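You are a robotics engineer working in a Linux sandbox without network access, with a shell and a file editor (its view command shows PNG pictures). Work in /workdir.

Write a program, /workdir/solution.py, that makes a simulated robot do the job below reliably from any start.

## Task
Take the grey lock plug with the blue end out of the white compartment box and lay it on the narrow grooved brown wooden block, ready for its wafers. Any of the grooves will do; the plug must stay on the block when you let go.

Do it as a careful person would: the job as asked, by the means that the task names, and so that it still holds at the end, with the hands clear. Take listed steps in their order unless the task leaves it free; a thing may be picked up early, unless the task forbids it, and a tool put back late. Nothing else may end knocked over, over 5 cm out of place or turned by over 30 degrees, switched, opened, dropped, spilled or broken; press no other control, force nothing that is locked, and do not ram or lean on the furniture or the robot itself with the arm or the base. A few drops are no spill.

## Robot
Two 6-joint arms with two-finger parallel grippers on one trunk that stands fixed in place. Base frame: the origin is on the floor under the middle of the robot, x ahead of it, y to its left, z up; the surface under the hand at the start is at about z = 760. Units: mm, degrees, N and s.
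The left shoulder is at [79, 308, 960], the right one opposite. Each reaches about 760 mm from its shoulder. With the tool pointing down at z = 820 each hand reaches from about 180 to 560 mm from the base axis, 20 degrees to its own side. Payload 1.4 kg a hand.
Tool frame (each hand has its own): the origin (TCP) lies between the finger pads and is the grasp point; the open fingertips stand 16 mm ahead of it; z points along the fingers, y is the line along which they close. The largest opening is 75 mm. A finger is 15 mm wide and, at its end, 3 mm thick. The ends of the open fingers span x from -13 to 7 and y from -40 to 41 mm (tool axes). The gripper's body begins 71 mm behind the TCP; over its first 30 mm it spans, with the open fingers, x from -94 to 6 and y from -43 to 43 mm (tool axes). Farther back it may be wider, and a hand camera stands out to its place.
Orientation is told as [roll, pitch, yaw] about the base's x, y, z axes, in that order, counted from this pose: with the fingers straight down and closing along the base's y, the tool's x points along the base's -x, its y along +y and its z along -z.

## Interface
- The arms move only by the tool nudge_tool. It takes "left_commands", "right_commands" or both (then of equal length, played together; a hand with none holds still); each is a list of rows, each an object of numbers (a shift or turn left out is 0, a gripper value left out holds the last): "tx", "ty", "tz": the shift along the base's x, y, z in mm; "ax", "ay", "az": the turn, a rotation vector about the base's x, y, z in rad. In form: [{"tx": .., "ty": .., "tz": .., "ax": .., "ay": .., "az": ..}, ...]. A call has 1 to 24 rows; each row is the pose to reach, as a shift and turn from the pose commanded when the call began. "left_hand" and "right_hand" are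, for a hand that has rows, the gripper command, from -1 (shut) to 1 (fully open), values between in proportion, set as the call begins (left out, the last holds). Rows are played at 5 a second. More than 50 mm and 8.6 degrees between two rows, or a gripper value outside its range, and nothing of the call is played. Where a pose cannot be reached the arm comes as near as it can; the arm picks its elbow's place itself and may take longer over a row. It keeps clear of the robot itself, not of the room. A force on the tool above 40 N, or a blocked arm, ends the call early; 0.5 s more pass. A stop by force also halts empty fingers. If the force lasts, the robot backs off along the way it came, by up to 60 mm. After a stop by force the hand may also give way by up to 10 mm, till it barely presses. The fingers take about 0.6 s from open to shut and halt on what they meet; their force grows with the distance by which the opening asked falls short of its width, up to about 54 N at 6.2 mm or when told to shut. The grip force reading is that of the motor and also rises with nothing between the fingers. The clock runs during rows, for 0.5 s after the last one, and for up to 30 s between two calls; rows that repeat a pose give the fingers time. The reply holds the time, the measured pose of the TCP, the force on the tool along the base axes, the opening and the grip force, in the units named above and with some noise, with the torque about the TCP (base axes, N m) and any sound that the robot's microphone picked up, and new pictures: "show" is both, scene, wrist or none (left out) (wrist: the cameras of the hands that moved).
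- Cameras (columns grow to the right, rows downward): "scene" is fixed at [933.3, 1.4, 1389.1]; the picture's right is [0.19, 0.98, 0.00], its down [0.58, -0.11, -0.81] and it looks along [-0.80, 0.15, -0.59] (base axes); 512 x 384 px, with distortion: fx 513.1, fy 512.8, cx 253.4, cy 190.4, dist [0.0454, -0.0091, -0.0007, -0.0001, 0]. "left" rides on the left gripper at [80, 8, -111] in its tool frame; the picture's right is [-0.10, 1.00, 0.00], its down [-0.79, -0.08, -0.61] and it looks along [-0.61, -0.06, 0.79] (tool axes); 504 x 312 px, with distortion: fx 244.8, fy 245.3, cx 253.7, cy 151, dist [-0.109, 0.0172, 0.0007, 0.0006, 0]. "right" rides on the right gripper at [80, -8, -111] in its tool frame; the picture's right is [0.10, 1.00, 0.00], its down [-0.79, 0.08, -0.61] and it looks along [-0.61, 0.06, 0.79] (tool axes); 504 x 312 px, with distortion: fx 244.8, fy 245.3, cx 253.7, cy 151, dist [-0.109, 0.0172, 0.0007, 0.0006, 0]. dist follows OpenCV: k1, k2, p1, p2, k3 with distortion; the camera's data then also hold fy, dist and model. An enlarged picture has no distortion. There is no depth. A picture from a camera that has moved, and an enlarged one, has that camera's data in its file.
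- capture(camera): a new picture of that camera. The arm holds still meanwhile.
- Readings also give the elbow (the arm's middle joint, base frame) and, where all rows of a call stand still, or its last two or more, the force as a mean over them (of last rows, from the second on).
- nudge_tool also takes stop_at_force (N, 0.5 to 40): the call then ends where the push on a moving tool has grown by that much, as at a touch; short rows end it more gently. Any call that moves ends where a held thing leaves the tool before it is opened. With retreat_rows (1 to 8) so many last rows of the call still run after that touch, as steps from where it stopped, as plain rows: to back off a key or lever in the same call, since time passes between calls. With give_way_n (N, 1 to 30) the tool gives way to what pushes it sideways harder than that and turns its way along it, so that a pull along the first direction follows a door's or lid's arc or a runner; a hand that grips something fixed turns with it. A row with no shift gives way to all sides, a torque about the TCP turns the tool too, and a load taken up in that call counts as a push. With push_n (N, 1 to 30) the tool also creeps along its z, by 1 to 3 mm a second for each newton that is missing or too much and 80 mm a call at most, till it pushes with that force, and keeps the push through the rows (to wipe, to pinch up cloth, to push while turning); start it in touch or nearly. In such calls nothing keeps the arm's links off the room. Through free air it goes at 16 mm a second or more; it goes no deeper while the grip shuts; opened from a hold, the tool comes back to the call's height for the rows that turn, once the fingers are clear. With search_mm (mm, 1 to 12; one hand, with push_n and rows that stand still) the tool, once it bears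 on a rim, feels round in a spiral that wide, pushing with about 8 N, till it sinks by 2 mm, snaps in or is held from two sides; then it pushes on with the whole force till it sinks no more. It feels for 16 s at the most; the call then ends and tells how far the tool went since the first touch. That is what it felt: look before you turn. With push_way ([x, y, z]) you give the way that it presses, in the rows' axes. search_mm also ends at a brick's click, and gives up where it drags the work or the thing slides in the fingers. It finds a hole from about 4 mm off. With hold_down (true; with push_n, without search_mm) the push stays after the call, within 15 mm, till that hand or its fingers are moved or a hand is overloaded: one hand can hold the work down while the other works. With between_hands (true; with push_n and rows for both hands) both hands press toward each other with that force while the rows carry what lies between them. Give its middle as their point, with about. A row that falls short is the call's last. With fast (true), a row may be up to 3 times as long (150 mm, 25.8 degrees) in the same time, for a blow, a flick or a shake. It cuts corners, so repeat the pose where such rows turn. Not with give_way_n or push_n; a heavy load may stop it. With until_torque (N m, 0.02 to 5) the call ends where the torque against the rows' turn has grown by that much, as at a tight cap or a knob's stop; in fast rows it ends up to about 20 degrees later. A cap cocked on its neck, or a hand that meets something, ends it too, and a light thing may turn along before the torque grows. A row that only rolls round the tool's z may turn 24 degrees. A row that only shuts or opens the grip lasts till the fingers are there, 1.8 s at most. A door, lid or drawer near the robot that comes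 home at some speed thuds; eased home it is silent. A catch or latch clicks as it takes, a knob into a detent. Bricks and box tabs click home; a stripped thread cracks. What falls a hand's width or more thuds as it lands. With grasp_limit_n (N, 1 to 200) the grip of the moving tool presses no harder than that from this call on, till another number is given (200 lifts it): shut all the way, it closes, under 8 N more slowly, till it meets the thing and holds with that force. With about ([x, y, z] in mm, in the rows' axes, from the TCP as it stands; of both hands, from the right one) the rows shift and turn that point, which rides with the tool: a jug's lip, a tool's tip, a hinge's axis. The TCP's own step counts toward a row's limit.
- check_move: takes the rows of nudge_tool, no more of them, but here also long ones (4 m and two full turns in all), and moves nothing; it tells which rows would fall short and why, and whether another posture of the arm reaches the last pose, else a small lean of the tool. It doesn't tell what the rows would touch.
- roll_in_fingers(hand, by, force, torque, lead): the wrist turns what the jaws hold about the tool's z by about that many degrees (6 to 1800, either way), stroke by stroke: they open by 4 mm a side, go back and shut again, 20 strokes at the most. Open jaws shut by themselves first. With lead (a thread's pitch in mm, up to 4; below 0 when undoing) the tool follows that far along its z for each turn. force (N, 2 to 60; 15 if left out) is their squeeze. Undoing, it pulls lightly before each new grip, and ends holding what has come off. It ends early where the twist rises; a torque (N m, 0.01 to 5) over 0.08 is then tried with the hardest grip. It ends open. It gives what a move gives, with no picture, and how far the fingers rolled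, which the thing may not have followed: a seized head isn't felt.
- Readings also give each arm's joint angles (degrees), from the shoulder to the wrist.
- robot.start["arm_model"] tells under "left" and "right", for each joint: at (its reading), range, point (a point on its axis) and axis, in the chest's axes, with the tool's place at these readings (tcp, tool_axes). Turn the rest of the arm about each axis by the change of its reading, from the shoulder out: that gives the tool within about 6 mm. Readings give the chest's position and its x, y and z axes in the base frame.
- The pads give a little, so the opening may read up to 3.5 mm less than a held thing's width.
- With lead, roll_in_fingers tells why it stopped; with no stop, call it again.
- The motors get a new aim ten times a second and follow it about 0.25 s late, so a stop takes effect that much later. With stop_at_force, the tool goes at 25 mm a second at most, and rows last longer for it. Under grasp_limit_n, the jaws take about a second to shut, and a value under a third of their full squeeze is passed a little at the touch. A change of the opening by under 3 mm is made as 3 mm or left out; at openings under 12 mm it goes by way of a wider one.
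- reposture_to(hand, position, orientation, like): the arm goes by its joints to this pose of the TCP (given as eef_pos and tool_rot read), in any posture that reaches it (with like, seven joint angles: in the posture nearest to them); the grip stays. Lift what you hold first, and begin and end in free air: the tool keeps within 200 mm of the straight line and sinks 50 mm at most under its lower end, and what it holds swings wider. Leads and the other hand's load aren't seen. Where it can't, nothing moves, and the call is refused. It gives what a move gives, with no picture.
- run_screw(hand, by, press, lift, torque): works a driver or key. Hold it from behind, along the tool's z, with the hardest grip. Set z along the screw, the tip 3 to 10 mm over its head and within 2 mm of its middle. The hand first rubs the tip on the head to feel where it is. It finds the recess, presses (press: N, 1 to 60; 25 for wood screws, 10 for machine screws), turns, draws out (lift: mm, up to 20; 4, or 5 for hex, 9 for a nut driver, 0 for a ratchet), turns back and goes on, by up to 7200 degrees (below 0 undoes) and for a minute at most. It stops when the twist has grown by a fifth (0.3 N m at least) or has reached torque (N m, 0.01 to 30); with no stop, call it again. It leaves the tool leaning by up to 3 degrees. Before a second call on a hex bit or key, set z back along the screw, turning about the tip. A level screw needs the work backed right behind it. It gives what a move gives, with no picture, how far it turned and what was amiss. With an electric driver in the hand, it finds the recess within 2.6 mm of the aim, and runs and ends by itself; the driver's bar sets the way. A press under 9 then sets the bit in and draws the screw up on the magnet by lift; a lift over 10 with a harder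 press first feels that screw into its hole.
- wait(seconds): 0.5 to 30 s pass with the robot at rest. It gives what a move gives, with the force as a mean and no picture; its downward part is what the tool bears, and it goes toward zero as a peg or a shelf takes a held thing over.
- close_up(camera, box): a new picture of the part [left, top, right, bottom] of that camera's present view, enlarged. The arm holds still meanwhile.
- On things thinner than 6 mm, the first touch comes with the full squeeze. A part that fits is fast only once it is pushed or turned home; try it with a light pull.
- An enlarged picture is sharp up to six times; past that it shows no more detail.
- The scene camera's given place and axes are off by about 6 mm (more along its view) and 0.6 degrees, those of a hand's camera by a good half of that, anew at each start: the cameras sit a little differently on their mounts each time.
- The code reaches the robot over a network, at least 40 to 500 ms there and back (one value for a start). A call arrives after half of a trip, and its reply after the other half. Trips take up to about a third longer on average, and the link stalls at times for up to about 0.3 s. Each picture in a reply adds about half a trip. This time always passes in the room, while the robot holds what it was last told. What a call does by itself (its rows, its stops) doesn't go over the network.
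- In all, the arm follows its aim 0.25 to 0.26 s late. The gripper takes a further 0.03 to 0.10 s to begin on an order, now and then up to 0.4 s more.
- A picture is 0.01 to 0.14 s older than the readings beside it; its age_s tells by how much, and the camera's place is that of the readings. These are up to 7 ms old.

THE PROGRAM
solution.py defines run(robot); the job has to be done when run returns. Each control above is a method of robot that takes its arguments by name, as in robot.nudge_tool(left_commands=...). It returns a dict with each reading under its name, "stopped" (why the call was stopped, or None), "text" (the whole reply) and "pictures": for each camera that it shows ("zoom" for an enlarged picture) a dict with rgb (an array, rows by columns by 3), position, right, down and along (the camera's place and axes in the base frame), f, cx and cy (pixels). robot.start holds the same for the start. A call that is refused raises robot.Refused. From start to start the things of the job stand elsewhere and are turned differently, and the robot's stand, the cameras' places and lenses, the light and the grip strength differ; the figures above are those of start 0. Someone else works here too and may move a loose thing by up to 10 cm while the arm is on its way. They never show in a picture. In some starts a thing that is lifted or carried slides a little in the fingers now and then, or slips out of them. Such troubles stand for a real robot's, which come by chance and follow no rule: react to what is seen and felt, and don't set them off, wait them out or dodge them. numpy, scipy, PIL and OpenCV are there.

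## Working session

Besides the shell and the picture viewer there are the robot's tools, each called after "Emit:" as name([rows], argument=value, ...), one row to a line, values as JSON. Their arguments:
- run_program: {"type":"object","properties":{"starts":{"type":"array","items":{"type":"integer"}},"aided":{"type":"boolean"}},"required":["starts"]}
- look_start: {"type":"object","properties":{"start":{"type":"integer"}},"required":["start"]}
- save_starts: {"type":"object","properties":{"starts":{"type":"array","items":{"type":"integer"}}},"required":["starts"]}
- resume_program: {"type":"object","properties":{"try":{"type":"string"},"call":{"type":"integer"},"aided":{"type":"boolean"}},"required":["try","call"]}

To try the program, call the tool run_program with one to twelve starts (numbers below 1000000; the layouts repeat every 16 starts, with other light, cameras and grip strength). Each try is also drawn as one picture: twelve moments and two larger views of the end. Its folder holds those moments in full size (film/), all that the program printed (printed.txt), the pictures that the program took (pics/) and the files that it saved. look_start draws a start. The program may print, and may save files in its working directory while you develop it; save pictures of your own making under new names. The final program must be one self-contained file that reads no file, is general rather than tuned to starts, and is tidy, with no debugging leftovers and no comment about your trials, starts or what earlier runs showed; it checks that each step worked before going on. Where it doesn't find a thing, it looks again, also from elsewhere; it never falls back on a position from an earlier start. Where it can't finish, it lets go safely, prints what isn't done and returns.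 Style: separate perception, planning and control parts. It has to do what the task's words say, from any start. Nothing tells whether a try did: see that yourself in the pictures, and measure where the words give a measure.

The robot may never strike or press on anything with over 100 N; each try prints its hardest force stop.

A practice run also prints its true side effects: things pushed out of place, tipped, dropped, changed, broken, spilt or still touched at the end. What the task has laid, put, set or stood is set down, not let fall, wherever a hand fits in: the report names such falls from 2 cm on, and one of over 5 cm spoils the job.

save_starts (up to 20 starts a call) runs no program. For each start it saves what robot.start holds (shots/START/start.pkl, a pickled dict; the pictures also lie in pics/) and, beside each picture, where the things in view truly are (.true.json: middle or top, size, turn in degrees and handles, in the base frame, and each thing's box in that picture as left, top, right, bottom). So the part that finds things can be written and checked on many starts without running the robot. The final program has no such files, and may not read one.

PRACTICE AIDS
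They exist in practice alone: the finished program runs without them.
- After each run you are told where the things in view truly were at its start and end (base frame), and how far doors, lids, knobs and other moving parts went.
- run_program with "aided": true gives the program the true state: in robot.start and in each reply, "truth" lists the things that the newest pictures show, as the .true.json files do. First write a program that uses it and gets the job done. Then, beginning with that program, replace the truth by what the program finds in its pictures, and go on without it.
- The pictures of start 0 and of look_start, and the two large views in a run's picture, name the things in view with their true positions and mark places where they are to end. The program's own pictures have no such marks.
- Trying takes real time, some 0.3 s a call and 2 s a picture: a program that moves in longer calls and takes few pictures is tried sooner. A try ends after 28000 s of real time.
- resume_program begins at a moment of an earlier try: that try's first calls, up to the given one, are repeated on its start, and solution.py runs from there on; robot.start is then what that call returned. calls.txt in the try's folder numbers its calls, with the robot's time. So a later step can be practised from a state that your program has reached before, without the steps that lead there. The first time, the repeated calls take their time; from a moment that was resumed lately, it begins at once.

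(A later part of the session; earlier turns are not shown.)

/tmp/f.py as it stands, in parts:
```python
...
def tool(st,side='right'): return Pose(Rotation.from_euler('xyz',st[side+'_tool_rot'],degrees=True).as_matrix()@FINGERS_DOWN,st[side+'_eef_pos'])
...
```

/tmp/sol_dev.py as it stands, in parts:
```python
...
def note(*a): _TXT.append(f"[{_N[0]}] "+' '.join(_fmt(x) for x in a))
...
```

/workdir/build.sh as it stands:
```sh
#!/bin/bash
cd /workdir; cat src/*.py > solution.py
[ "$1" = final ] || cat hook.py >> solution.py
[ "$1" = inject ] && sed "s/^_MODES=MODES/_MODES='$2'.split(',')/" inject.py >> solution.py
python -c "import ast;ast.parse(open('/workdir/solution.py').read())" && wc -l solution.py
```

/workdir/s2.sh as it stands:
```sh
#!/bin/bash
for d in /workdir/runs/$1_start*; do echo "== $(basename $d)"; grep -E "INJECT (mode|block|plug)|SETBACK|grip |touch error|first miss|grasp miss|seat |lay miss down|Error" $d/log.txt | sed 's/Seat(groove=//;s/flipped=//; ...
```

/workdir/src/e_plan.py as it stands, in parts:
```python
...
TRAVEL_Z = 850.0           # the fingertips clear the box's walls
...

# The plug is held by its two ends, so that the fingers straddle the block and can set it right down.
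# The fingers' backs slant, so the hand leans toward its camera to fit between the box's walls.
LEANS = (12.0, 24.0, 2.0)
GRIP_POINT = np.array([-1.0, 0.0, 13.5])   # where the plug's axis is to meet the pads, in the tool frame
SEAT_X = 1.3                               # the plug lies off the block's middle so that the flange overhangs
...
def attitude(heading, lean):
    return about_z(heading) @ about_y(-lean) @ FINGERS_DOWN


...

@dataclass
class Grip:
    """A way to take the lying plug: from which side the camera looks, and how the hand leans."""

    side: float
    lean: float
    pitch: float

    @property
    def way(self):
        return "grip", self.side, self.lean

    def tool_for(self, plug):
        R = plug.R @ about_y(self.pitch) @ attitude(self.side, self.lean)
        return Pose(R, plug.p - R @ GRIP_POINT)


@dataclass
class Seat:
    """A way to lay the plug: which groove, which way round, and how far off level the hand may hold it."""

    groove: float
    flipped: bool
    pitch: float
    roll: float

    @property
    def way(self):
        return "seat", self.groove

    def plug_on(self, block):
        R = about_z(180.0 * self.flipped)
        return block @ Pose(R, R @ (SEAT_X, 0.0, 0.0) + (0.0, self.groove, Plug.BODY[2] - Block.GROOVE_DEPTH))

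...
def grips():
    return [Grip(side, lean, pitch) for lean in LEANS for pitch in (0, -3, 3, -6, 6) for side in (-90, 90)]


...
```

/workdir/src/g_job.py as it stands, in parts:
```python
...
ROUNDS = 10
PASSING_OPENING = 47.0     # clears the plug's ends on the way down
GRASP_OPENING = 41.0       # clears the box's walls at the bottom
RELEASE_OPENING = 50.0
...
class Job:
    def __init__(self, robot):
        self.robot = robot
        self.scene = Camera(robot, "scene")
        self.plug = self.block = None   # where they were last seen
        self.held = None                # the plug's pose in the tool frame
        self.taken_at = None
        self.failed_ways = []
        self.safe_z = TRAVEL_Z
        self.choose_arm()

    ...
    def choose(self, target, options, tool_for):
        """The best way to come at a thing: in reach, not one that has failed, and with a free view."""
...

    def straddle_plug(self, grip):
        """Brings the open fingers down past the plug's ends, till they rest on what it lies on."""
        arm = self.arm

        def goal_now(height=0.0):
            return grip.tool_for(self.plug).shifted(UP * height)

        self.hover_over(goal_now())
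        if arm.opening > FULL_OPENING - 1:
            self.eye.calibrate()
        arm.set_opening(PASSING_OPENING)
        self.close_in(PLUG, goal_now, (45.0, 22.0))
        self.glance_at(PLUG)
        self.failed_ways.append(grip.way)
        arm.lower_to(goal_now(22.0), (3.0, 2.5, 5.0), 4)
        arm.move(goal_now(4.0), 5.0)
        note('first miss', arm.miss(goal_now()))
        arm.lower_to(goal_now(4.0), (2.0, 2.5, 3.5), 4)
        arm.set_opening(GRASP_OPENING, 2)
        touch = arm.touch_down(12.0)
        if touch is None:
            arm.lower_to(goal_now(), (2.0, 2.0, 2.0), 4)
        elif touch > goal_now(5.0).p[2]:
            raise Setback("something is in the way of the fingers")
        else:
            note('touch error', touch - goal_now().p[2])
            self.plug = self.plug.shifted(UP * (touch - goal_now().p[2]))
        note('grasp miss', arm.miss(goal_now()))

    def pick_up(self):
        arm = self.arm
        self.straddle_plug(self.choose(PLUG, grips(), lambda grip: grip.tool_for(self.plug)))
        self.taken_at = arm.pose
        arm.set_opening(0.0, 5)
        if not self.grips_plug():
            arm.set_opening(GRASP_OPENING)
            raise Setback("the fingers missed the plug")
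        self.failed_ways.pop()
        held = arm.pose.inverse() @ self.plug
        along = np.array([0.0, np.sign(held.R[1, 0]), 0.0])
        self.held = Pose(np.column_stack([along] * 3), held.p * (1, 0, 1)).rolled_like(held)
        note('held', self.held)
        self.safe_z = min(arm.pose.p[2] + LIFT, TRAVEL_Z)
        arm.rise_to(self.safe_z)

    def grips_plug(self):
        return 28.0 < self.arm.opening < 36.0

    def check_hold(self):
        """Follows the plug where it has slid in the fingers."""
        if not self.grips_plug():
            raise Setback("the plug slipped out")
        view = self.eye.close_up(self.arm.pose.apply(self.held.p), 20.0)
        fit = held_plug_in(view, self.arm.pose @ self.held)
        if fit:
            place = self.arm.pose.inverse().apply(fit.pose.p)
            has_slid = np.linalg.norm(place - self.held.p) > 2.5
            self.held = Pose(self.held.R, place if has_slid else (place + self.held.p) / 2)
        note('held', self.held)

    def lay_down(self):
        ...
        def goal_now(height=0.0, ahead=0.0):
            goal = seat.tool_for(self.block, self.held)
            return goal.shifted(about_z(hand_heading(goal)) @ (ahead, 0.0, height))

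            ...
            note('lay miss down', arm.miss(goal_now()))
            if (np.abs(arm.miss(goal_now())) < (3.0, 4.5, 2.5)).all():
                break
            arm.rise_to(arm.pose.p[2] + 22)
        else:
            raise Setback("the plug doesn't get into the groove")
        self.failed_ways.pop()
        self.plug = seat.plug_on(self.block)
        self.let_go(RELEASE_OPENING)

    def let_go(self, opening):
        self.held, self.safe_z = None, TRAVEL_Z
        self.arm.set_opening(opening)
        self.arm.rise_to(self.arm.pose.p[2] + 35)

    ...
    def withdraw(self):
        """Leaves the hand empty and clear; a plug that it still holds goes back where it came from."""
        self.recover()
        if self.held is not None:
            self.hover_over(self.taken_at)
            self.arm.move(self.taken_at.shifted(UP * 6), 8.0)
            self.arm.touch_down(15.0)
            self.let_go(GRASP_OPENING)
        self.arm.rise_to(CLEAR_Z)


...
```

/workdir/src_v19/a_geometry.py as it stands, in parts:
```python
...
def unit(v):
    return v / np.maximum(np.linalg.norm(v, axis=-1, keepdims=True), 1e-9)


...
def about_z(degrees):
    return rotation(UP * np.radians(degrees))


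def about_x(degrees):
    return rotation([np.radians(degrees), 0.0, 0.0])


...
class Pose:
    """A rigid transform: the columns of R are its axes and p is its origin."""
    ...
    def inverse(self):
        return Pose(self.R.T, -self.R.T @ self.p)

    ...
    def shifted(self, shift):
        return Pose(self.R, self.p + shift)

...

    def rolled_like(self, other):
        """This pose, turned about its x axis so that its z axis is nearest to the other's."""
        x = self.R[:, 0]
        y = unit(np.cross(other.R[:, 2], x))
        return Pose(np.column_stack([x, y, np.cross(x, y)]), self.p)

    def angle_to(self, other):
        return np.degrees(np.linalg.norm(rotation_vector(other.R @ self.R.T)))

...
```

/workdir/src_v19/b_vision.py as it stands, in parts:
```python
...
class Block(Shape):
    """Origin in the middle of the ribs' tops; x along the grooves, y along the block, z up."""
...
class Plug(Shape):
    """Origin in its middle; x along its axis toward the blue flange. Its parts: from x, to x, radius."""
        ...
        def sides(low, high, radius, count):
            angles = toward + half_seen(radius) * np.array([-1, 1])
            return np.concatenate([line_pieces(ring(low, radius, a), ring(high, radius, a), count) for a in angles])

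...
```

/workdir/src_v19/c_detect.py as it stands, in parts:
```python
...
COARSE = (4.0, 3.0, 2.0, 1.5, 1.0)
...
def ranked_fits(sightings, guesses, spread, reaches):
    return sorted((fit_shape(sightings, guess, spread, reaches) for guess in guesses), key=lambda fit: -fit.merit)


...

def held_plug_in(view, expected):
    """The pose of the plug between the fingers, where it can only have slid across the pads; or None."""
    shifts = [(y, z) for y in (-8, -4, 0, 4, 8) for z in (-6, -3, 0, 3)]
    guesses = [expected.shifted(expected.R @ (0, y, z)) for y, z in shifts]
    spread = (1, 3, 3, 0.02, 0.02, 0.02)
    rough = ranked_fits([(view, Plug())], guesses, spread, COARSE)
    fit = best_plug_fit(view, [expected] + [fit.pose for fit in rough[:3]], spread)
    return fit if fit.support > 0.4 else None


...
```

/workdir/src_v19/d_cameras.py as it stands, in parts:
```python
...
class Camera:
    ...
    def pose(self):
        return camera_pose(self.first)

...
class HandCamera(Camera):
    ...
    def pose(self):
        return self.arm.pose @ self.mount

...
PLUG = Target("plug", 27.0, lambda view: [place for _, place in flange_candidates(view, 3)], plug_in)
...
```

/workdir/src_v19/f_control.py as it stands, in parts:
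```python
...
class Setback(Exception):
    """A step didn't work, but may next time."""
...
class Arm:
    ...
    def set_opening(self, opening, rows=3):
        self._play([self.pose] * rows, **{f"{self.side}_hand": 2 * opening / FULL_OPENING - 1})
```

```bash
cd /workdir && rm -rf src_v26 && cp -r src src_v26 && python - <<'EOF'
p='src/e_plan.py'; s=open(p).read()
a=s.index("# The plug is held by its two ends"); b=s.index("GRIP_POINT =")
s=s[:a]+"""# The plug is best held by its two ends, so that the fingers straddle the block and can set it right down.
# Where a wall leaves no room for that, it is held by its sides.
# The fingers' backs slant, so the hand leans toward its camera to fit between the box's walls.
BY_ENDS, BY_SIDES = (-90, 90), (0, 180)
GRIP_STYLES = ((BY_ENDS, 12.0), (BY_ENDS, 24.0), (BY_SIDES, 12.0), (BY_SIDES, 24.0), (BY_ENDS, 2.0))
"""+s[b:]
a=s.index("@dataclass\nclass Grip:"); b=s.index("@dataclass\nclass Seat:")
s=s[:a]+'''@dataclass
class Grip:
    """A way to take the lying plug: from which side the camera looks, and how the hand leans back and aside."""

    side: float
    lean: float
    cant: float

    @property
    def way(self):
        return "grip", self.side, self.lean

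    @property
    def width(self):
        return Plug.FLANGE[1] - Plug.STUB[0] if self.side in BY_ENDS else 2 * Plug.BODY[2]

    @property
    def release_height(self):
        """How far above its seat the plug is when it can go no lower, as the fingers may rest on the ribs."""
        return 0.0 if self.side in BY_ENDS else Block.GROOVE_DEPTH

    def tool_for(self, plug):
        R = plug.R @ about_z(self.side) @ about_x(self.cant) @ attitude(0.0, self.lean)
        return Pose(R, plug.p - R @ GRIP_POINT)

    def squared(self, plug):
        """The plug's pose in the tool frame once the pads have centred and aligned it."""
        along = unit(plug.R[:, 0] * ((0, 1, 0) if self.side in BY_ENDS else (1, 0, 1)))
        across = unit(np.cross(plug.R[:, 2], along))
        return Pose(np.column_stack([along, across, np.cross(along, across)]), plug.p * (1, 0, 1))


'''+s[b:]
s=s.replace("""    return [Grip(side, lean, pitch) for lean in LEANS for pitch in (0, -3, 3, -6, 6) for side in (-90, 90)]
""","""    return [Grip(side, lean, cant) for sides, lean in GRIP_STYLES for cant in (0, 3, -3, 6, -6) for side in sides]
""")
open(p,'w').write(s)

p='src/a_geometry.py'; s=open(p).read()
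a=s.index("    def rolled_like"); b=s.index("    def angle_to")
s=s[:a]+s[b:]
open(p,'w').write(s)

p='src/c_detect.py'; s=open(p).read()
a=s.index("def held_plug_in"); b=s.index("    rough = ranked_fits([(view, Plug())], guesses, spread, COARSE)")
s=s[:a]+'''def held_plug_in(view, expected, tool):
    """The pose of the plug between the fingers, where it can only have slid across the pads; or None."""
    guesses = [expected.shifted(tool.R @ (x, 0, z)) for x in (-8, -4, 0, 4, 8) for z in (-3, 0, 3, 6)]
    spread = np.r_[3 - 2 * np.abs(tool.R[:, 1] @ expected.R), 0.02, 0.02, 0.02]
'''+s[b:]
open(p,'w').write(s)

p='src/g_job.py'; s=open(p).read()
a=s.index("PASSING_OPENING = 47.0"); b=s.index("LIFT =")
s=s[:a]+"""PASSING_PLAY = 14.6        # how much wider than the plug the fingers stand on their way down past it
GRASP_PLAY = 8.6           # and at the bottom, where the box's walls leave less room
RELEASE_PLAY = 17.6
"""+s[b:]
s=s.replace("""        self.held = None                # the plug's pose in the tool frame
""","""        self.grip = None
        self.held = None                # the plug's pose in the tool frame
""")
s=s.replace("""    def straddle_plug(self, grip):
        \"\"\"Brings the open fingers down past the plug's ends, till they rest on what it lies on.\"\"\"
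        arm = self.arm
""","""    def straddle_plug(self):
        \"\"\"Brings the open fingers down past the plug, till they rest on what it lies on.\"\"\"
        arm, grip = self.arm, self.grip
""")
s=s.replace("arm.set_opening(PASSING_OPENING)","arm.set_opening(grip.width + PASSING_PLAY)")
s=s.replace("arm.set_opening(GRASP_OPENING, 2)","arm.set_opening(grip.width + GRASP_PLAY, 2)")
s=s.replace("""        self.straddle_plug(self.choose(PLUG, grips(), lambda grip: grip.tool_for(self.plug)))
""","""        self.grip = self.choose(PLUG, grips(), lambda grip: grip.tool_for(self.plug))
        self.straddle_plug()
""")
s=s.replace("""            arm.set_opening(GRASP_OPENING)
            raise Setback("the fingers missed""","""            arm.set_opening(self.grip.width + GRASP_PLAY)
            raise Setback("the fingers missed""")
a=s.index("        held = arm.pose.inverse() @ self.plug"); b=s.index("        note('held', self.held)")
s=s[:a]+"        self.held = self.grip.squared(arm.pose.inverse() @ self.plug)\n"+s[b:]
s=s.replace("return 28.0 < self.arm.opening < 36.0","return -4.5 < self.arm.opening - self.grip.width < 3.5")
s=s.replace("held_plug_in(view, self.arm.pose @ self.held)","held_plug_in(view, self.arm.pose @ self.held, self.arm.pose)")
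s=s.replace("@ (ahead, 0.0, height))","@ (ahead, 0.0, height + self.grip.release_height))")
s=s.replace("self.let_go(RELEASE_OPENING)","self.let_go(RELEASE_PLAY)")
s=s.replace("""    def let_go(self, opening):
        self.held, self.safe_z = None, TRAVEL_Z
        self.arm.set_opening(opening)
""","""    def let_go(self, play):
        self.held, self.safe_z = None, TRAVEL_Z
        self.arm.set_opening(self.grip.width + play)
""")
s=s.replace("""            self.held, self.safe_z = None, TRAVEL_Z
            self.arm.set_opening(GRASP_OPENING)
""","""            self.let_go(GRASP_PLAY)
""")
s=s.replace("self.let_go(GRASP_OPENING)","self.let_go(GRASP_PLAY)")
open(p,'w').write(s)
EOF
grep -n "OPENING" src/g_job.py; ./build.sh inject mid
```

```text
39:        if self.arm.opening < FULL_OPENING - 1:
40:            self.arm.set_opening(FULL_OPENING, 5)
140:        if arm.opening > FULL_OPENING - 1:
1322 solution.py
```

Emit:
run_program(starts=[19,22], aided=true)

```text
start 19: the program ran to its end; ended at 139 s after 102 calls; force stops 0; side effects: none; picture: runs/027_start19/film.png
truly, at the start (base frame, mm): lock plug middle [415.0, 12.0, 770.0], turned -135.0 degrees; grooved block middle [326.0, -76.0, 769.0], turned 26.0 degrees; high-window wafer middle [322.0, 61.0, 761.0], turned 22.0 degrees; high-window wafer middle [346.0, 60.0, 762.0], turned 0.0 degrees; high-window wafer middle [320.0, 52.0, 761.0], turned -142.0 degrees; high-window wafer middle [350.0, 53.0, 763.0], turned 16.0 degrees; high-window wafer middle [320.0, 39.0, 763.0], turned -85.0 degrees; high-window wafer middle [312.0, 42.0, 761.0], turned -141.0 degrees; high-window wafer middle [331.0, 47.0, 761.0], turned 180.0 degrees; high-window wafer middle [345.0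, 46.0, 763.0], turned 0.0 degrees; high-window wafer middle [331.0, 39.0, 763.0], turned 20.0 degrees; key pair middle [278.0, -183.0, 779.0], turned 83.0 degrees; high-window wafer middle [317.0, 33.0, 763.0], turned -29.0 degrees; high-window wafer middle [329.0, 34.0, 763.0], turned -9.0 degrees; high-window wafer middle [345.0, 37.0, 764.0], turned 103.0 degrees; high-window wafer middle [336.0, 29.0, 765.0], turned 43.0 degrees
truly, at the end (base frame, mm): lock plug middle [297.0, -17.0, 778.0], turned 28.0 degrees; grooved block middle [299.0, -17.0, 769.0], turned 27.0 degrees; high-window wafer middle [325.0, 17.0, 763.0], turned 36.0 degrees; high-window wafer middle [327.0, 21.0, 762.0], turned 71.0 degrees; high-window wafer middle [336.0, 22.0, 762.0], turned 83.0 degrees; high-window wafer middle [336.0, 29.0, 765.0], turned 43.0 degrees; high-window wafer middle [317.0, 33.0, 763.0], turned -29.0 degrees; high-window wafer middle [328.0, 27.0, 761.0], turned -4.0 degrees; high-window wafer middle [329.0, 34.0, 763.0], turned -9.0 degrees; high-window wafer middle [346.0, 20.0, 762.0], turned 60.0 degrees; high-window wafer middle [322.0, 34.0, 762.0], turned 4.0 degrees; high-window wafer middle [320.0, 39.0, 763.0], turned -85.0 degrees; high-window wafer middle [341.0, 29.0, 762.0], turned -107.0 degrees; high-window wafer middle [331.0, 39.0, 763.0], turned 20.0 degrees; high-window wafer middle [347.0, 30.0, 763.0], turned -161.0 degrees; high-window wafer middle [312.0, 42.0, 761.0], turned -141.0 degrees
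truly, parts that move: second key turns from -150 (shut) to 150 (open) degrees: 51.1 at the start, 51.1 to 51.1 on the way, 51.1 at the end; key ring turns from -150 (shut) to 150 (open) degrees: -28.9 at the start, -28.9 to -28.9 on the way, -28.9 at the end; key ring turns from -150 (shut) to 150 (open) degrees: -40.8 at the start, -40.8 to -40.8 on the way, -40.8 at the end; key ring turns from -150 (shut) to 150 (open) degrees: 17.8 at the start, 17.8 to 17.8 on the way, 17.8 at the end; key ring turns from -150 (shut) to 150 (open) degrees: -39.6 at the start, -39.6 to -39.6 on the way, -39.6 at the end; second key turns from -150 (shut) to 150 (open) degrees: 47.5 at the start, 47.5 to 47.5 on the way, 47.5 at the end; second key turns from -150 (shut) to 150 (open) degrees: 19.4 at the start, 19.4 to 19.4 on the way, 19.4 at the end; second key turns from -150 (shut) to 150 (open) degrees: 9 at the start, 9 to 9 on the way, 9 at the end

start 22: the program ran to its end; ended at 340 s after 301 calls; force stops 0; side effects: none; picture: runs/027_start22/film.png
truly, at the start (base frame, mm): lock plug middle [450.0, -23.0, 770.0], turned -135.0 degrees; grooved block middle [326.0, -87.0, 769.0], turned -95.0 degrees; key middle [269.0, -133.0, 763.0], turned 65.0 degrees; key pair middle [313.0, -218.0, 779.0], turned 83.0 degrees; key ring middle [302.0, -226.0, 769.0], turned to -28.9 degrees (shut -150.0, open 150.0); key pair middle [267.0, -227.0, 769.0], turned -168.0 degrees; second key middle [323.0, -223.0, 769.0], turned to 51.1 degrees (shut -150.0, open 150.0); high-window wafer middle [358.0, 25.0, 761.0], turned 22.0 degrees; key middle [333.0, -228.0, 763.0], turned -38.0 degrees; key ring middle [301.0, -250.0, 774.0], turned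 to -40.8 degrees (shut -150.0, open 150.0); high-window wafer middle [356.0, 16.0, 761.0], turned -142.0 degrees; high-window wafer middle [347.0, 7.0, 761.0], turned -141.0 degrees; high-window wafer middle [381.0, 25.0, 762.0], turned 0.0 degrees; high-window wafer middle [356.0, 4.0, 763.0], turned -85.0 degrees; high-window wafer middle [366.0, 11.0, 761.0], turned 180.0 degrees; key pair middle [362.0, -197.0, 764.0], turned 131.0 degrees
truly, at the end (base frame, mm): lock plug middle [339.0, -83.0, 778.0], turned -85.0 degrees; grooved block middle [309.0, -85.0, 769.0], turned -87.0 degrees; high-window wafer middle [361.0, -18.0, 763.0], turned 36.0 degrees; high-window wafer middle [362.0, -15.0, 762.0], turned 71.0 degrees; high-window wafer middle [371.0, -13.0, 762.0], turned 83.0 degrees; high-window wafer middle [371.0, -7.0, 765.0], turned 41.0 degrees; high-window wafer middle [352.0, -2.0, 763.0], turned -29.0 degrees; high-window wafer middle [363.0, -9.0, 761.0], turned -4.0 degrees; high-window wafer middle [382.0, -15.0, 762.0], turned 59.0 degrees; high-window wafer middle [364.0, -1.0, 763.0], turned -9.0 degrees; high-window wafer middle [358.0, -1.0, 762.0], turned 4.0 degrees; high-window wafer middle [356.0, 4.0, 763.0], turned -84.0 degrees; high-window wafer middle [376.0, -6.0, 762.0], turned -107.0 degrees; key middle [269.0, -133.0, 763.0], turned 65.0 degrees; high-window wafer middle [382.0, -5.0, 763.0], turned -159.0 degrees; high-window wafer middle [387.0, -9.0, 763.0], turned -131.0 degrees
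truly, parts that move: key ring turns from -150 (shut) to 150 (open) degrees: -28.9 at the start, -28.9 to -28.9 on the way, -28.9 at the end; second key turns from -150 (shut) to 150 (open) degrees: 51.1 at the start, 51.1 to 51.1 on the way, 51.1 at the end; key ring turns from -150 (shut) to 150 (open) degrees: -40.8 at the start, -40.8 to -40.8 on the way, -40.8 at the end; second key turns from -150 (shut) to 150 (open) degrees: 51.1 at the start, 51.1 to 51.1 on the way, 51.1 at the end; second key turns from -150 (shut) to 150 (open) degrees: 9 at the start, 9 to 9 on the way, 9 at the end; key ring turns from -150 (shut) to 150 (open) degrees: -39.6 at the start, -39.6 to -39.6 on the way, -39.6 at the end
```

```bash
cd /workdir && sed -i 's/s\/lean=\/\/;/s\/lean=\/\/;s\/cant=\/\/;/' s2.sh; ./s2.sh 027 1100; for d in runs/027*; do grep "true lock" $d/log.txt | cut -d' ' -f9- | uniq | sed 's/\.0//g;s/, /,/g' | tr '\n' '|' | cut -c1-300; echo; done; ./build.sh inject none; echo "GRIP_STYLES=GRIP_STYLES[2:]" >> solution.py
```

```text
== 027_start19
[0] INJECT mode mid|[8] grip  -90,12.0,0)|[23] first miss [0.4,-0.0,-3.5]|[26] touch error -0.75|[26] grasp miss [0.9,1.7,-0.7]|[31] seat  0.0,True,0,0)|[34] SETBACK injected slip|[42] grip  -90,12.0,0)|[52] first miss [0.2,1.4,-18.0]|[54] SETBACK something is in the way of the hand|[60] grip  -90,24.0,0)|[71] first miss [0.5,1.0,-4.0]|[75] touch error -0.72|[75] grasp miss [1.8,1.2,-0.7]|[79] seat  0.0,True,0,0)|[96] lay miss down [-1.3,-0.8,1.1]|

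== 027_start22
[0] INJECT mode mid|[8] grip  -90,12.0,0)|[23] first miss [-0.3,0.1,-5.2]|[26] touch error 1.32|[26] grasp miss [-0.3,2.0,-0.3]|[31] seat  0.0,False,0,0)|[34] SETBACK injected slip|[43] grip  -90,12.0,0)|[53] SETBACK something is in the way of the hand|[62] grip  -90,24.0,0)|[76] first miss [-0.4,-0.0,-5.0]|[80] touch error 2.23|[80] grasp miss [-0.3,0.1,-0.4]|[84] seat  0.0,False,0,0)|[88] SETBACK the block has moved|[91] seat  0.0,False,0,0)|[107] lay miss down [-3.3,-1.3,3.7]|[120] lay miss down [-2.9,-2.1,3.2]|[134] lay miss down [2.8,-1.2,-3.2]|[135] SETBACK the plug doesn't get into the groove|[139] seat  -30.0,False,0,0)|[155] lay miss down [-3.0,-0.1,2.9]|[167] lay miss down [-3.0,-0.9,2.8]|[179] lay miss down [-2.6,-2.0,2.7]|[180] SETBACK the plug doesn't get into the groove|[184] seat  30.0,False,0,0)|[202] lay miss down [1.6,2.1,-19.5]|[215] lay miss down [-0.8,4.4,-19.7]|[228] lay miss down [3.9,3.3,-18.5]|[229] SETBACK the plug doesn't get into the groove|[232] seat  0.0,False,0,0)|[249] lay miss down [-2.5,-1.6,2.7]|[261] lay miss down [-3.0,-0.5,3.0]|[275] lay miss dow

[415,12,770] -135 3|[416,12,827] -135 3|[366,-31,767] -45 3|[370,-31,820] -45 3|[301,-18,831] 27 2|[299,-16,808] 28 2|[298,-17,787] 28 1|[297,-18,778] 29 2|[297,-17,778] 29 2|[297,-17,778] 28 0|

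[450,-23,770] -135 3|[448,-26,827] -135 3|[396,-64,767] -113 3|[394,-65,821] -108 3|[362,-82,830] -96 4|[317,-89,825] -93 2|[313,-87,809] -92 3|[315,-87,789] -93 3|[320,-85,778] -93 2|[319,-87,801] -93 2|[316,-88,789] -91 4|[320,-84,778] -91 2|[319,-84,801] -91 2|[313,-86,789] -90 3|[315,-84,784] -8

1322 solution.py
```

Emit:
run_program(starts=[16,23,25], aided=true)

```text
start 16: the program ran to its end; ended at 68 s after 58 calls; force stops 0; side effects: none; picture: runs/028_start16/film.png
truly, at the start (base frame, mm): lock plug middle [380.0, -23.0, 770.0], turned -135.0 degrees; grooved block middle [288.0, -125.0, 769.0], turned 31.0 degrees; high-window wafer middle [287.0, 25.0, 761.0], turned 22.0 degrees; high-window wafer middle [285.0, 4.0, 763.0], turned -85.0 degrees; high-window wafer middle [285.0, 16.0, 761.0], turned -142.0 degrees; high-window wafer middle [277.0, 7.0, 761.0], turned -141.0 degrees; high-window wafer middle [281.0, -2.0, 763.0], turned -29.0 degrees; high-window wafer middle [296.0, 4.0, 763.0], turned 20.0 degrees; high-window wafer middle [295.0, 11.0, 761.0], turned 180.0 degrees; high-window wafer middle [294.0, -1.0, 763.0], turned -9.0 degrees; high-window wafer middle [310.0, 25.0, 762.0], turned 0.0 degrees; high-window wafer middle [309.0, 11.0, 763.0], turned 0.0 degrees; high-window wafer middle [300.0, -7.0, 765.0], turned 43.0 degrees; high-window wafer middle [314.0, 18.0, 763.0], turned 16.0 degrees; high-window wafer middle [309.0, 2.0, 764.0], turned 103.0 degrees; high-window wafer middle [293.0, -9.0, 761.0], turned -4.0 degrees
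truly, at the end (base frame, mm): lock plug middle [289.0, -124.0, 778.0], turned -149.0 degrees; grooved block middle [288.0, -125.0, 769.0], turned 31.0 degrees; key pair middle [291.0, -197.0, 764.0], turned 131.0 degrees; key middle [198.0, -133.0, 763.0], turned 65.0 degrees; second key middle [252.0, -223.0, 769.0], turned to 51.1 degrees (shut -150.0, open 150.0); key pair middle [242.0, -218.0, 779.0], turned 83.0 degrees; key middle [262.0, -228.0, 763.0], turned -38.0 degrees; key ring middle [307.0, -227.0, 764.0], turned to -39.6 degrees (shut -150.0, open 150.0); high-window wafer middle [290.0, -18.0, 763.0], turned 36.0 degrees; key ring middle [231.0, -226.0, 769.0], turned to -28.9 degrees (shut -150.0, open 150.0); high-window wafer middle [292.0, -15.0, 762.0], turned 71.0 degrees; high-window wafer middle [311.0, -15.0, 762.0], turned 60.0 degrees; high-window wafer middle [300.0, -13.0, 762.0], turned 83.0 degrees; high-window wafer middle [300.0, -7.0, 765.0], turned 43.0 degrees; high-window wafer middle [293.0, -9.0, 761.0], turned -4.0 degrees; key pair middle [196.0, -227.0, 769.0], turned -168.0 degrees
truly, parts that move: key ring turns from -150 (shut) to 150 (open) degrees: 17.8 at the start, 17.8 to 17.8 on the way, 17.8 at the end; second key turns from -150 (shut) to 150 (open) degrees: 1.8 at the start, 1.8 to 1.8 on the way, 1.8 at the end; second key turns from -150 (shut) to 150 (open) degrees: 47.5 at the start, 47.5 to 47.5 on the way, 47.5 at the end; second key turns from -150 (shut) to 150 (open) degrees: 19.4 at the start, 19.4 to 19.4 on the way, 19.4 at the end; key ring turns from -150 (shut) to 150 (open) degrees: -6.8 at the start, -6.8 to -6.8 on the way, -6.8 at the end; second key turns from -150 (shut) to 150 (open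) degrees: 24.1 at the start, 24.1 to 24.1 on the way, 24.1 at the end; second key turns from -150 (shut) to 150 (open) degrees: 39.9 at the start, 39.9 to 39.9 on the way, 39.9 at the end; key ring turns from -150 (shut) to 150 (open) degrees: -39.6 at the start, -39.6 to -39.6 on the way, -39.6 at the end

start 23: the program ran to its end; ended at 61 s after 56 calls; force stops 0; side effects: none; picture: runs/028_start23/film.png
truly, at the start (base frame, mm): lock plug middle [415.0, 12.0, 770.0], turned -135.0 degrees; grooved block middle [313.0, -42.0, 769.0], turned -125.0 degrees; key pair middle [278.0, -183.0, 779.0], turned 83.0 degrees; second key middle [288.0, -188.0, 769.0], turned to 51.1 degrees (shut -150.0, open 150.0); key pair middle [326.0, -161.0, 764.0], turned 131.0 degrees; high-window wafer middle [322.0, 61.0, 761.0], turned 22.0 degrees; key ring middle [267.0, -190.0, 769.0], turned to -28.9 degrees (shut -150.0, open 150.0); key middle [297.0, -192.0, 763.0], turned -38.0 degrees; high-window wafer middle [346.0, 60.0, 762.0], turned 0.0 degrees; high-window wafer middle [320.0, 52.0, 761.0], turned -142.0 degrees; key pair middle [314.0, -228.0, 785.0], turned 156.0 degrees; high-window wafer middle [350.0, 53.0, 763.0], turned 16.0 degrees; key ring middle [342.0, -192.0, 764.0], turned to -39.6 degrees (shut -150.0, open 150.0); key middle [234.0, -98.0, 763.0], turned 65.0 degrees; high-window wafer middle [331.0, 47.0, 761.0], turned 180.0 degrees; high-window wafer middle [345.0, 46.0, 763.0], turned 0.0 degrees
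truly, at the end (base frame, mm): lock plug middle [312.0, -37.0, 778.0], turned -125.0 degrees; grooved block middle [310.0, -40.0, 769.0], turned -125.0 degrees; high-window wafer middle [325.0, 17.0, 763.0], turned 36.0 degrees; high-window wafer middle [327.0, 21.0, 762.0], turned 71.0 degrees; high-window wafer middle [336.0, 22.0, 762.0], turned 83.0 degrees; high-window wafer middle [336.0, 29.0, 765.0], turned 43.0 degrees; high-window wafer middle [346.0, 20.0, 762.0], turned 60.0 degrees; high-window wafer middle [328.0, 27.0, 761.0], turned -4.0 degrees; high-window wafer middle [317.0, 33.0, 763.0], turned -29.0 degrees; high-window wafer middle [329.0, 34.0, 763.0], turned -9.0 degrees; high-window wafer middle [341.0, 29.0, 762.0], turned -107.0 degrees; high-window wafer middle [322.0, 34.0, 762.0], turned 4.0 degrees; high-window wafer middle [352.0, 27.0, 763.0], turned -136.0 degrees; high-window wafer middle [347.0, 30.0, 763.0], turned -161.0 degrees; high-window wafer middle [320.0, 39.0, 763.0], turned -85.0 degrees; high-window wafer middle [331.0, 39.0, 763.0], turned 20.0 degrees
truly, parts that move: second key turns from -150 (shut) to 150 (open) degrees: 51.1 at the start, 51.1 to 51.1 on the way, 51.1 at the end; key ring turns from -150 (shut) to 150 (open) degrees: -28.9 at the start, -28.9 to -28.9 on the way, -28.9 at the end; key ring turns from -150 (shut) to 150 (open) degrees: -39.6 at the start, -39.6 to -39.6 on the way, -39.6 at the end; second key turns from -150 (shut) to 150 (open) degrees: 51.1 at the start, 51.1 to 51.1 on the way, 51.1 at the end; key ring turns from -150 (shut) to 150 (open) degrees: -40.8 at the start, -40.8 to -40.8 on the way, -40.8 at the end; key ring turns from -150 (shut) to 150 (open) degrees: 17.8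 at the start, 17.8 to 17.8 on the way, 17.8 at the end; second key turns from -150 (shut) to 150 (open) degrees: 32.5 at the start, 32.5 to 32.5 on the way, 32.5 at the end; second key turns from -150 (shut) to 150 (open) degrees: 24.1 at the start, 24.1 to 24.1 on the way, 24.1 at the end

start 25: the program ran to its end; ended at 63 s after 57 calls; force stops 0; side effects: none; picture: runs/028_start25/film.png
truly, at the start (base frame, mm): lock plug middle [415.0, 12.0, 770.0], turned -135.0 degrees; grooved block middle [310.0, -53.0, 769.0], turned -52.0 degrees; high-window wafer middle [322.0, 61.0, 761.0], turned 22.0 degrees; high-window wafer middle [346.0, 60.0, 762.0], turned 0.0 degrees; high-window wafer middle [320.0, 52.0, 761.0], turned -142.0 degrees; high-window wafer middle [320.0, 39.0, 763.0], turned -85.0 degrees; high-window wafer middle [350.0, 53.0, 763.0], turned 16.0 degrees; high-window wafer middle [345.0, 46.0, 763.0], turned 0.0 degrees; high-window wafer middle [331.0, 39.0, 763.0], turned 20.0 degrees; high-window wafer middle [331.0, 47.0, 761.0], turned 180.0 degrees; high-window wafer middle [312.0, 42.0, 761.0], turned -141.0 degrees; high-window wafer middle [329.0, 34.0, 763.0], turned -9.0 degrees; high-window wafer middle [317.0, 33.0, 763.0], turned -29.0 degrees; high-window wafer middle [345.0, 37.0, 764.0], turned 103.0 degrees; high-window wafer middle [336.0, 29.0, 765.0], turned 43.0 degrees; high-window wafer middle [353.0, 38.0, 761.0], turned 136.0 degrees
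truly, at the end (base frame, mm): lock plug middle [310.0, -53.0, 778.0], turned -52.0 degrees; grooved block middle [311.0, -53.0, 769.0], turned -51.0 degrees; high-window wafer middle [325.0, 17.0, 763.0], turned 36.0 degrees; high-window wafer middle [327.0, 21.0, 762.0], turned 71.0 degrees; high-window wafer middle [336.0, 22.0, 762.0], turned 83.0 degrees; high-window wafer middle [346.0, 20.0, 762.0], turned 60.0 degrees; high-window wafer middle [336.0, 29.0, 765.0], turned 43.0 degrees; high-window wafer middle [328.0, 27.0, 761.0], turned -4.0 degrees; high-window wafer middle [317.0, 33.0, 763.0], turned -29.0 degrees; high-window wafer middle [329.0, 34.0, 763.0], turned -9.0 degrees; high-window wafer middle [341.0, 29.0, 762.0], turned -107.0 degrees; high-window wafer middle [352.0, 27.0, 763.0], turned -136.0 degrees; high-window wafer middle [347.0, 30.0, 763.0], turned -161.0 degrees; high-window wafer middle [322.0, 34.0, 762.0], turned 4.0 degrees; high-window wafer middle [320.0, 39.0, 763.0], turned -85.0 degrees; high-window wafer middle [345.0, 37.0, 764.0], turned 103.0 degrees
truly, parts that move: key ring turns from -150 (shut) to 150 (open) degrees: -40.8 at the start, -40.8 to -40.8 on the way, -40.8 at the end; second key turns from -150 (shut) to 150 (open) degrees: 51.1 at the start, 51.1 to 51.1 on the way, 51.1 at the end; key ring turns from -150 (shut) to 150 (open) degrees: -28.9 at the start, -28.9 to -28.9 on the way, -28.9 at the end; second key turns from -150 (shut) to 150 (open) degrees: 47.5 at the start, 47.5 to 47.5 on the way, 47.5 at the end; key ring turns from -150 (shut) to 150 (open) degrees: 17.8 at the start, 17.8 to 17.8 on the way, 17.8 at the end; second key turns from -150 (shut) to 150 (open) degrees: 19.4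 at the start, 19.4 to 19.4 on the way, 19.4 at the end; second key turns from -150 (shut) to 150 (open) degrees: 9 at the start, 9 to 9 on the way, 9 at the end; key ring turns from -150 (shut) to 150 (open) degrees: -21.3 at the start, -21.3 to -21.3 on the way, -21.3 at the end
```

```bash
cd /workdir && ./s2.sh 028 1100; for d in runs/028*; do grep "true lock" $d/log.txt | cut -d' ' -f9- | uniq | sed 's/\.0//g;s/, /,/g' | tr '\n' '|' | cut -c1-300; echo; done
```

```text
== 028_start16
[0] INJECT mode none|[8] grip  0,12.0,0)|[23] first miss [0.6,0.5,-2.9]|[27] touch error -2.15|[27] grasp miss [0.1,0.5,-0.8]|[32] seat  0.0,False,0,0)|[52] lay miss down [-0.4,-1.1,0.7]|

== 028_start23
[0] INJECT mode none|[8] grip  0,12.0,0)|[21] first miss [3.2,-0.4,-1.4]|[26] touch error -0.75|[26] grasp miss [-0.3,-1.0,-0.2]|[31] seat  0.0,False,0,0)|[50] lay miss down [-1.3,0.8,1.2]|

== 028_start25
[0] INJECT mode none|[8] grip  0,12.0,0)|[23] first miss [-0.1,0.5,-4.4]|[27] touch error -0.73|[27] grasp miss [0.5,0.3,-0.7]|[32] seat  0.0,False,0,0)|[51] lay miss down [0.1,1.4,1.9]|

[380,-23,770] -135 3|[378,-22,826] -135 2|[298,-130,836] -152 2|[290,-130,835] -151 2|[289,-123,835] -149 3|[290,-121,812] -148 4|[288,-124,794] -149 3|[289,-123,784] -149 3|[289,-124,778] -149 0|

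[415,12,770] -135 3|[414,12,826] -135 2|[320,-48,834] -126 1|[312,-42,836] -125 3|[314,-39,814] -125 4|[314,-40,814] -125 4|[312,-41,794] -125 3|[314,-41,784] -125 3|[312,-37,778] -125 60|

[415,12,770] -135 3|[418,12,827] -135 3|[303,-50,836] -53 4|[310,-52,837] -52 2|[313,-51,813] -52 2|[313,-51,813] -51 2|[313,-52,796] -51 1|[312,-52,784] -51 1|[310,-53,778] -52 0|
```

```bash
cd /workdir && cat build.sh && wc -l src/* && cat src/g_job.py
```

```text
#!/bin/bash
cd /workdir; cat src/*.py > solution.py
[ "$1" = final ] || cat hook.py >> solution.py
[ "$1" = inject ] && sed "s/^_MODES=MODES/_MODES='$2'.split(',')/" inject.py >> solution.py
python -c "import ast;ast.parse(open('/workdir/solution.py').read())" && wc -l solution.py
   83 src/a_geometry.py
  303 src/b_vision.py
  198 src/c_detect.py
  111 src/d_cameras.py
  153 src/e_plan.py
  111 src/f_control.py
  280 src/g_job.py
 1239 total
# ---------------------------------------------------------------------------
# The job
# ---------------------------------------------------------------------------

ROUNDS = 10
PASSING_PLAY = 14.6        # how much wider than the plug the fingers stand on their way down past it
GRASP_PLAY = 8.6           # and at the bottom, where the box's walls leave less room
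RELEASE_PLAY = 17.6
LIFT = 58.0                # takes the plug just over the box's wall
CLEAR_Z = 900.0


class Job:
    def __init__(self, robot):
        self.robot = robot
        self.scene = Camera(robot, "scene")
        self.plug = self.block = None   # where they were last seen
        self.grip = None
        self.held = None                # the plug's pose in the tool frame
        self.taken_at = None
        self.failed_ways = []
        self.safe_z = TRAVEL_Z
        self.choose_arm()

    # -- getting ready ------------------------------------------------------

    def choose_arm(self):
        self.plug, self.block = look_for(PLUG, self.scene), look_for(BLOCK, self.scene)
        working, idle = arms_for([thing.p for thing in (self.plug, self.block) if thing is not None])
        self.arm, self.idle = Arm(self.robot, working), Arm(self.robot, idle)
        self.eye = HandCamera(self.robot, self.arm)

    def make_room(self):
        shoulder, pose = SHOULDERS[self.idle.side], self.idle.pose
        if pose.p[1] / shoulder[1] < 1.1:
            self.idle.move(Pose(pose.R, shoulder * (1, 1.25, 1) + (190, 0, 15)), 40.0)

    def calibrate(self):
        if self.arm.opening < FULL_OPENING - 1:
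            self.arm.set_opening(FULL_OPENING, 5)
        for pose in survey(self.arm.side):
            if self.eye.calibrate():
                return
            self.travel_to(pose)
        raise DeadEnd("the hand's camera can't make out the fingers")

    # -- moving about and looking -------------------------------------------

    def travel_to(self, goal):
        self.arm.rise_to(self.safe_z)
        self.arm.move(goal, 30.0 if self.held is None else 18.0)

    def hover_over(self, goal):
        self.travel_to(Pose(goal.R, (*goal.p[:2], self.safe_z)))

    def in_front_of(self, target):
        """What hides a part of the thing, besides the hand itself."""
        plug = self.plug if self.held is None else self.arm.pose @ self.held
        return [] if target is PLUG or plug is None else [plug.apply(Plug().hull())]

    def sees(self, target):
        """Looks for a thing with the hand's camera, and notes its place if it is in view."""
        now = look_for(target, self.eye, getattr(self, target.name), self.in_front_of(target))
        if now is not None:
            setattr(self, target.name, now)
        return now is not None

    def find(self, target):
        """Searches from here, then where the scene camera or memory suggests, then all over the bench."""
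        if self.sees(target):
            return
        for _ in range(2):
            for pose in survey(self.arm.side, (look_for(target, self.scene), getattr(self, target.name))):
                if self.arm.reaches([pose]):
                    self.travel_to(pose)
                    if self.sees(target):
                        return
        raise DeadEnd(f"the {target.name} is nowhere to be seen")

    def look_again(self, target, limit):
        """Updates a thing's place from the hand's camera; it must still be about where it was."""
        before = getattr(self, target.name)
        if not self.sees(target):
            raise Setback(f"lost sight of the {target.name}")
        now = getattr(self, target.name)
        if np.linalg.norm((now.p - before.p)[:2]) > limit or abs(wrap(now.heading - before.heading)) > 20:
            raise Setback(f"the {target.name} has moved")

    def glance_at(self, target):
        """Refines a thing's place from close by, where it may well be hidden."""
        before = getattr(self, target.name)
        now = look_at(target, self.eye, before.p, before, self.in_front_of(target))
        if now is not None and np.linalg.norm(now.p - before.p) < 8:
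            setattr(self, target.name, now)

    def choose(self, target, options, tool_for):
        """The best way to come at a thing: in reach, not one that has failed, and with a free view."""
        def drawbacks(option):
            return self.failed_ways.count(option.way), trunk_hides_work(tool_for(option), self.eye.mount.p)

        option = first_in_reach(self.arm, sorted(options, key=drawbacks), tool_for)
        note('grip ' if target is PLUG else 'seat ', option)
        if option is None:
            raise Setback(f"the {target.name} is out of reach")
        return option

    def close_in(self, target, goal_now, heights):
        """Comes down in stages, each only once the hand is seen to be over the goal."""
        limit = 35.0
        for height in heights:
            for _ in range(4):
                self.look_again(target, limit)
                goal, limit = goal_now(), 15.0
                miss = self.arm.miss(goal)
                if np.hypot(*miss[:2]) < 5 and self.arm.pose.angle_to(goal) < 4:
                    break
                self.arm.move(goal.shifted(-UP * miss[2]))
            else:
                raise Setback(f"the hand doesn't get over the {target.name}")
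            if not self.arm.reaches([goal]):
                raise Setback(f"the {target.name} is out of reach")
            self.arm.move(goal.shifted(UP * height), 12.0)

    # -- the steps ----------------------------------------------------------

    def plug_is_seated(self):
        """Tells from the plug's place as just seen, and from a fresh look at the block if that is near."""
        if np.linalg.norm(self.plug.p - self.block.p) < 160:
            self.sees(BLOCK)
        return lies_in_groove(self.plug, self.block)

    def straddle_plug(self):
        """Brings the open fingers down past the plug, till they rest on what it lies on."""
        arm, grip = self.arm, self.grip

        def goal_now(height=0.0):
            return grip.tool_for(self.plug).shifted(UP * height)

        self.hover_over(goal_now())
        if arm.opening > FULL_OPENING - 1:
            self.eye.calibrate()
        arm.set_opening(grip.width + PASSING_PLAY)
        self.close_in(PLUG, goal_now, (45.0, 22.0))
        self.glance_at(PLUG)
        self.failed_ways.append(grip.way)
        arm.lower_to(goal_now(22.0), (3.0, 2.5, 5.0), 4)
        arm.move(goal_now(4.0), 5.0)
        note('first miss', arm.miss(goal_now()))
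        arm.lower_to(goal_now(4.0), (2.0, 2.5, 3.5), 4)
        arm.set_opening(grip.width + GRASP_PLAY, 2)
        touch = arm.touch_down(12.0)
        if touch is None:
            arm.lower_to(goal_now(), (2.0, 2.0, 2.0), 4)
        elif touch > goal_now(5.0).p[2]:
            raise Setback("something is in the way of the fingers")
        else:
            note('touch error', touch - goal_now().p[2])
            self.plug = self.plug.shifted(UP * (touch - goal_now().p[2]))
        note('grasp miss', arm.miss(goal_now()))

    def pick_up(self):
        arm = self.arm
        self.grip = self.choose(PLUG, grips(), lambda grip: grip.tool_for(self.plug))
        self.straddle_plug()
        self.taken_at = arm.pose
        arm.set_opening(0.0, 5)
        if not self.grips_plug():
            arm.set_opening(self.grip.width + GRASP_PLAY)
            raise Setback("the fingers missed the plug")
        self.failed_ways.pop()
        self.held = self.grip.squared(arm.pose.inverse() @ self.plug)
        note('held', self.held)
        self.safe_z = min(arm.pose.p[2] + LIFT, TRAVEL_Z)
        arm.rise_to(self.safe_z)

    def grips_plug(self):
        return -4.5 < self.arm.opening - self.grip.width < 3.5

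    def check_hold(self):
        """Follows the plug where it has slid in the fingers."""
        if not self.grips_plug():
            raise Setback("the plug slipped out")
        view = self.eye.close_up(self.arm.pose.apply(self.held.p), 20.0)
        fit = held_plug_in(view, self.arm.pose @ self.held, self.arm.pose)
        if fit:
            place = self.arm.pose.inverse().apply(fit.pose.p)
            has_slid = np.linalg.norm(place - self.held.p) > 2.5
            self.held = Pose(self.held.R, place if has_slid else (place + self.held.p) / 2)
        note('held', self.held)

    def lay_down(self):
        arm = self.arm
        self.check_hold()
        seat = self.choose(BLOCK, seats(), lambda seat: seat.tool_for(self.block, self.held))

        def goal_now(height=0.0, ahead=0.0):
            goal = seat.tool_for(self.block, self.held)
            return goal.shifted(about_z(hand_heading(goal)) @ (ahead, 0.0, height + self.grip.release_height))

        self.hover_over(goal_now())
        self.check_hold()
        self.close_in(BLOCK, goal_now, (22.0,))
        self.failed_ways.append(seat.way)
        for ahead in (0.0, 1.3, -1.3):
            self.check_hold()
            self.look_again(BLOCK, 15.0)
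            arm.lower_to(goal_now(8.0, ahead), (2.0, 2.0, 3.0))
            self.glance_at(BLOCK)
            arm.lower_to(goal_now(8.0, ahead), (1.0, 1.3, 2.0))
            note('lay miss', arm.miss(goal_now()))
            arm.touch_down(16.0, press_to=goal_now(1.5).p[2])
            self.check_hold()
            self.glance_at(BLOCK)
            note('lay miss down', arm.miss(goal_now()))
            if (np.abs(arm.miss(goal_now())) < (3.0, 4.5, 2.5)).all():
                break
            arm.rise_to(arm.pose.p[2] + 22)
        else:
            raise Setback("the plug doesn't get into the groove")
        self.failed_ways.pop()
        self.plug = seat.plug_on(self.block)
        self.let_go(RELEASE_PLAY)

    def let_go(self, play):
        self.held, self.safe_z = None, TRAVEL_Z
        self.arm.set_opening(self.grip.width + play)
        self.arm.rise_to(self.arm.pose.p[2] + 35)

    def recover(self):
        if self.held is not None and not self.grips_plug():
            self.plug = self.arm.pose @ self.held
            self.plug = self.plug.shifted(UP * (Plug.REST_Z - self.plug.p[2]))
            self.let_go(GRASP_PLAY)
        self.arm.rise_to(self.safe_z)

    def do(self):
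        self.make_room()
        self.calibrate()
        for target in (BLOCK, PLUG):
            if getattr(self, target.name) is None:
                self.find(target)
        setback = None
        for _ in range(ROUNDS):
            try:
                if setback is not None:
                    self.recover()
                    self.find(PLUG if self.held is None else BLOCK)
                    if self.held is None and self.plug_is_seated():
                        return
                if self.held is None:
                    self.pick_up()
                self.lay_down()
                if self.sees(PLUG) and self.plug_is_seated():
                    return
                raise Setback("the plug doesn't lie in a groove")
            except Setback as trouble:
                note('SETBACK', trouble)
                setback = trouble
        raise DeadEnd(setback)

    def withdraw(self):
        """Leaves the hand empty and clear; a plug that it still holds goes back where it came from."""
        self.recover()
        if self.held is not None:
            self.hover_over(self.taken_at)
            self.arm.move(self.taken_at.shifted(UP * 6), 8.0)
            self.arm.touch_down(15.0)
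            self.let_go(GRASP_PLAY)
        self.arm.rise_to(CLEAR_Z)


def run(robot):
    job = Job(robot)
    for step, trouble in ((job.do, "The plug has not been laid on the block"), (job.withdraw, "The hand is not clear")):
        try:
            step()
        except (Setback, DeadEnd, robot.Refused) as setback:
            print(f"{trouble}: {setback}.")
```

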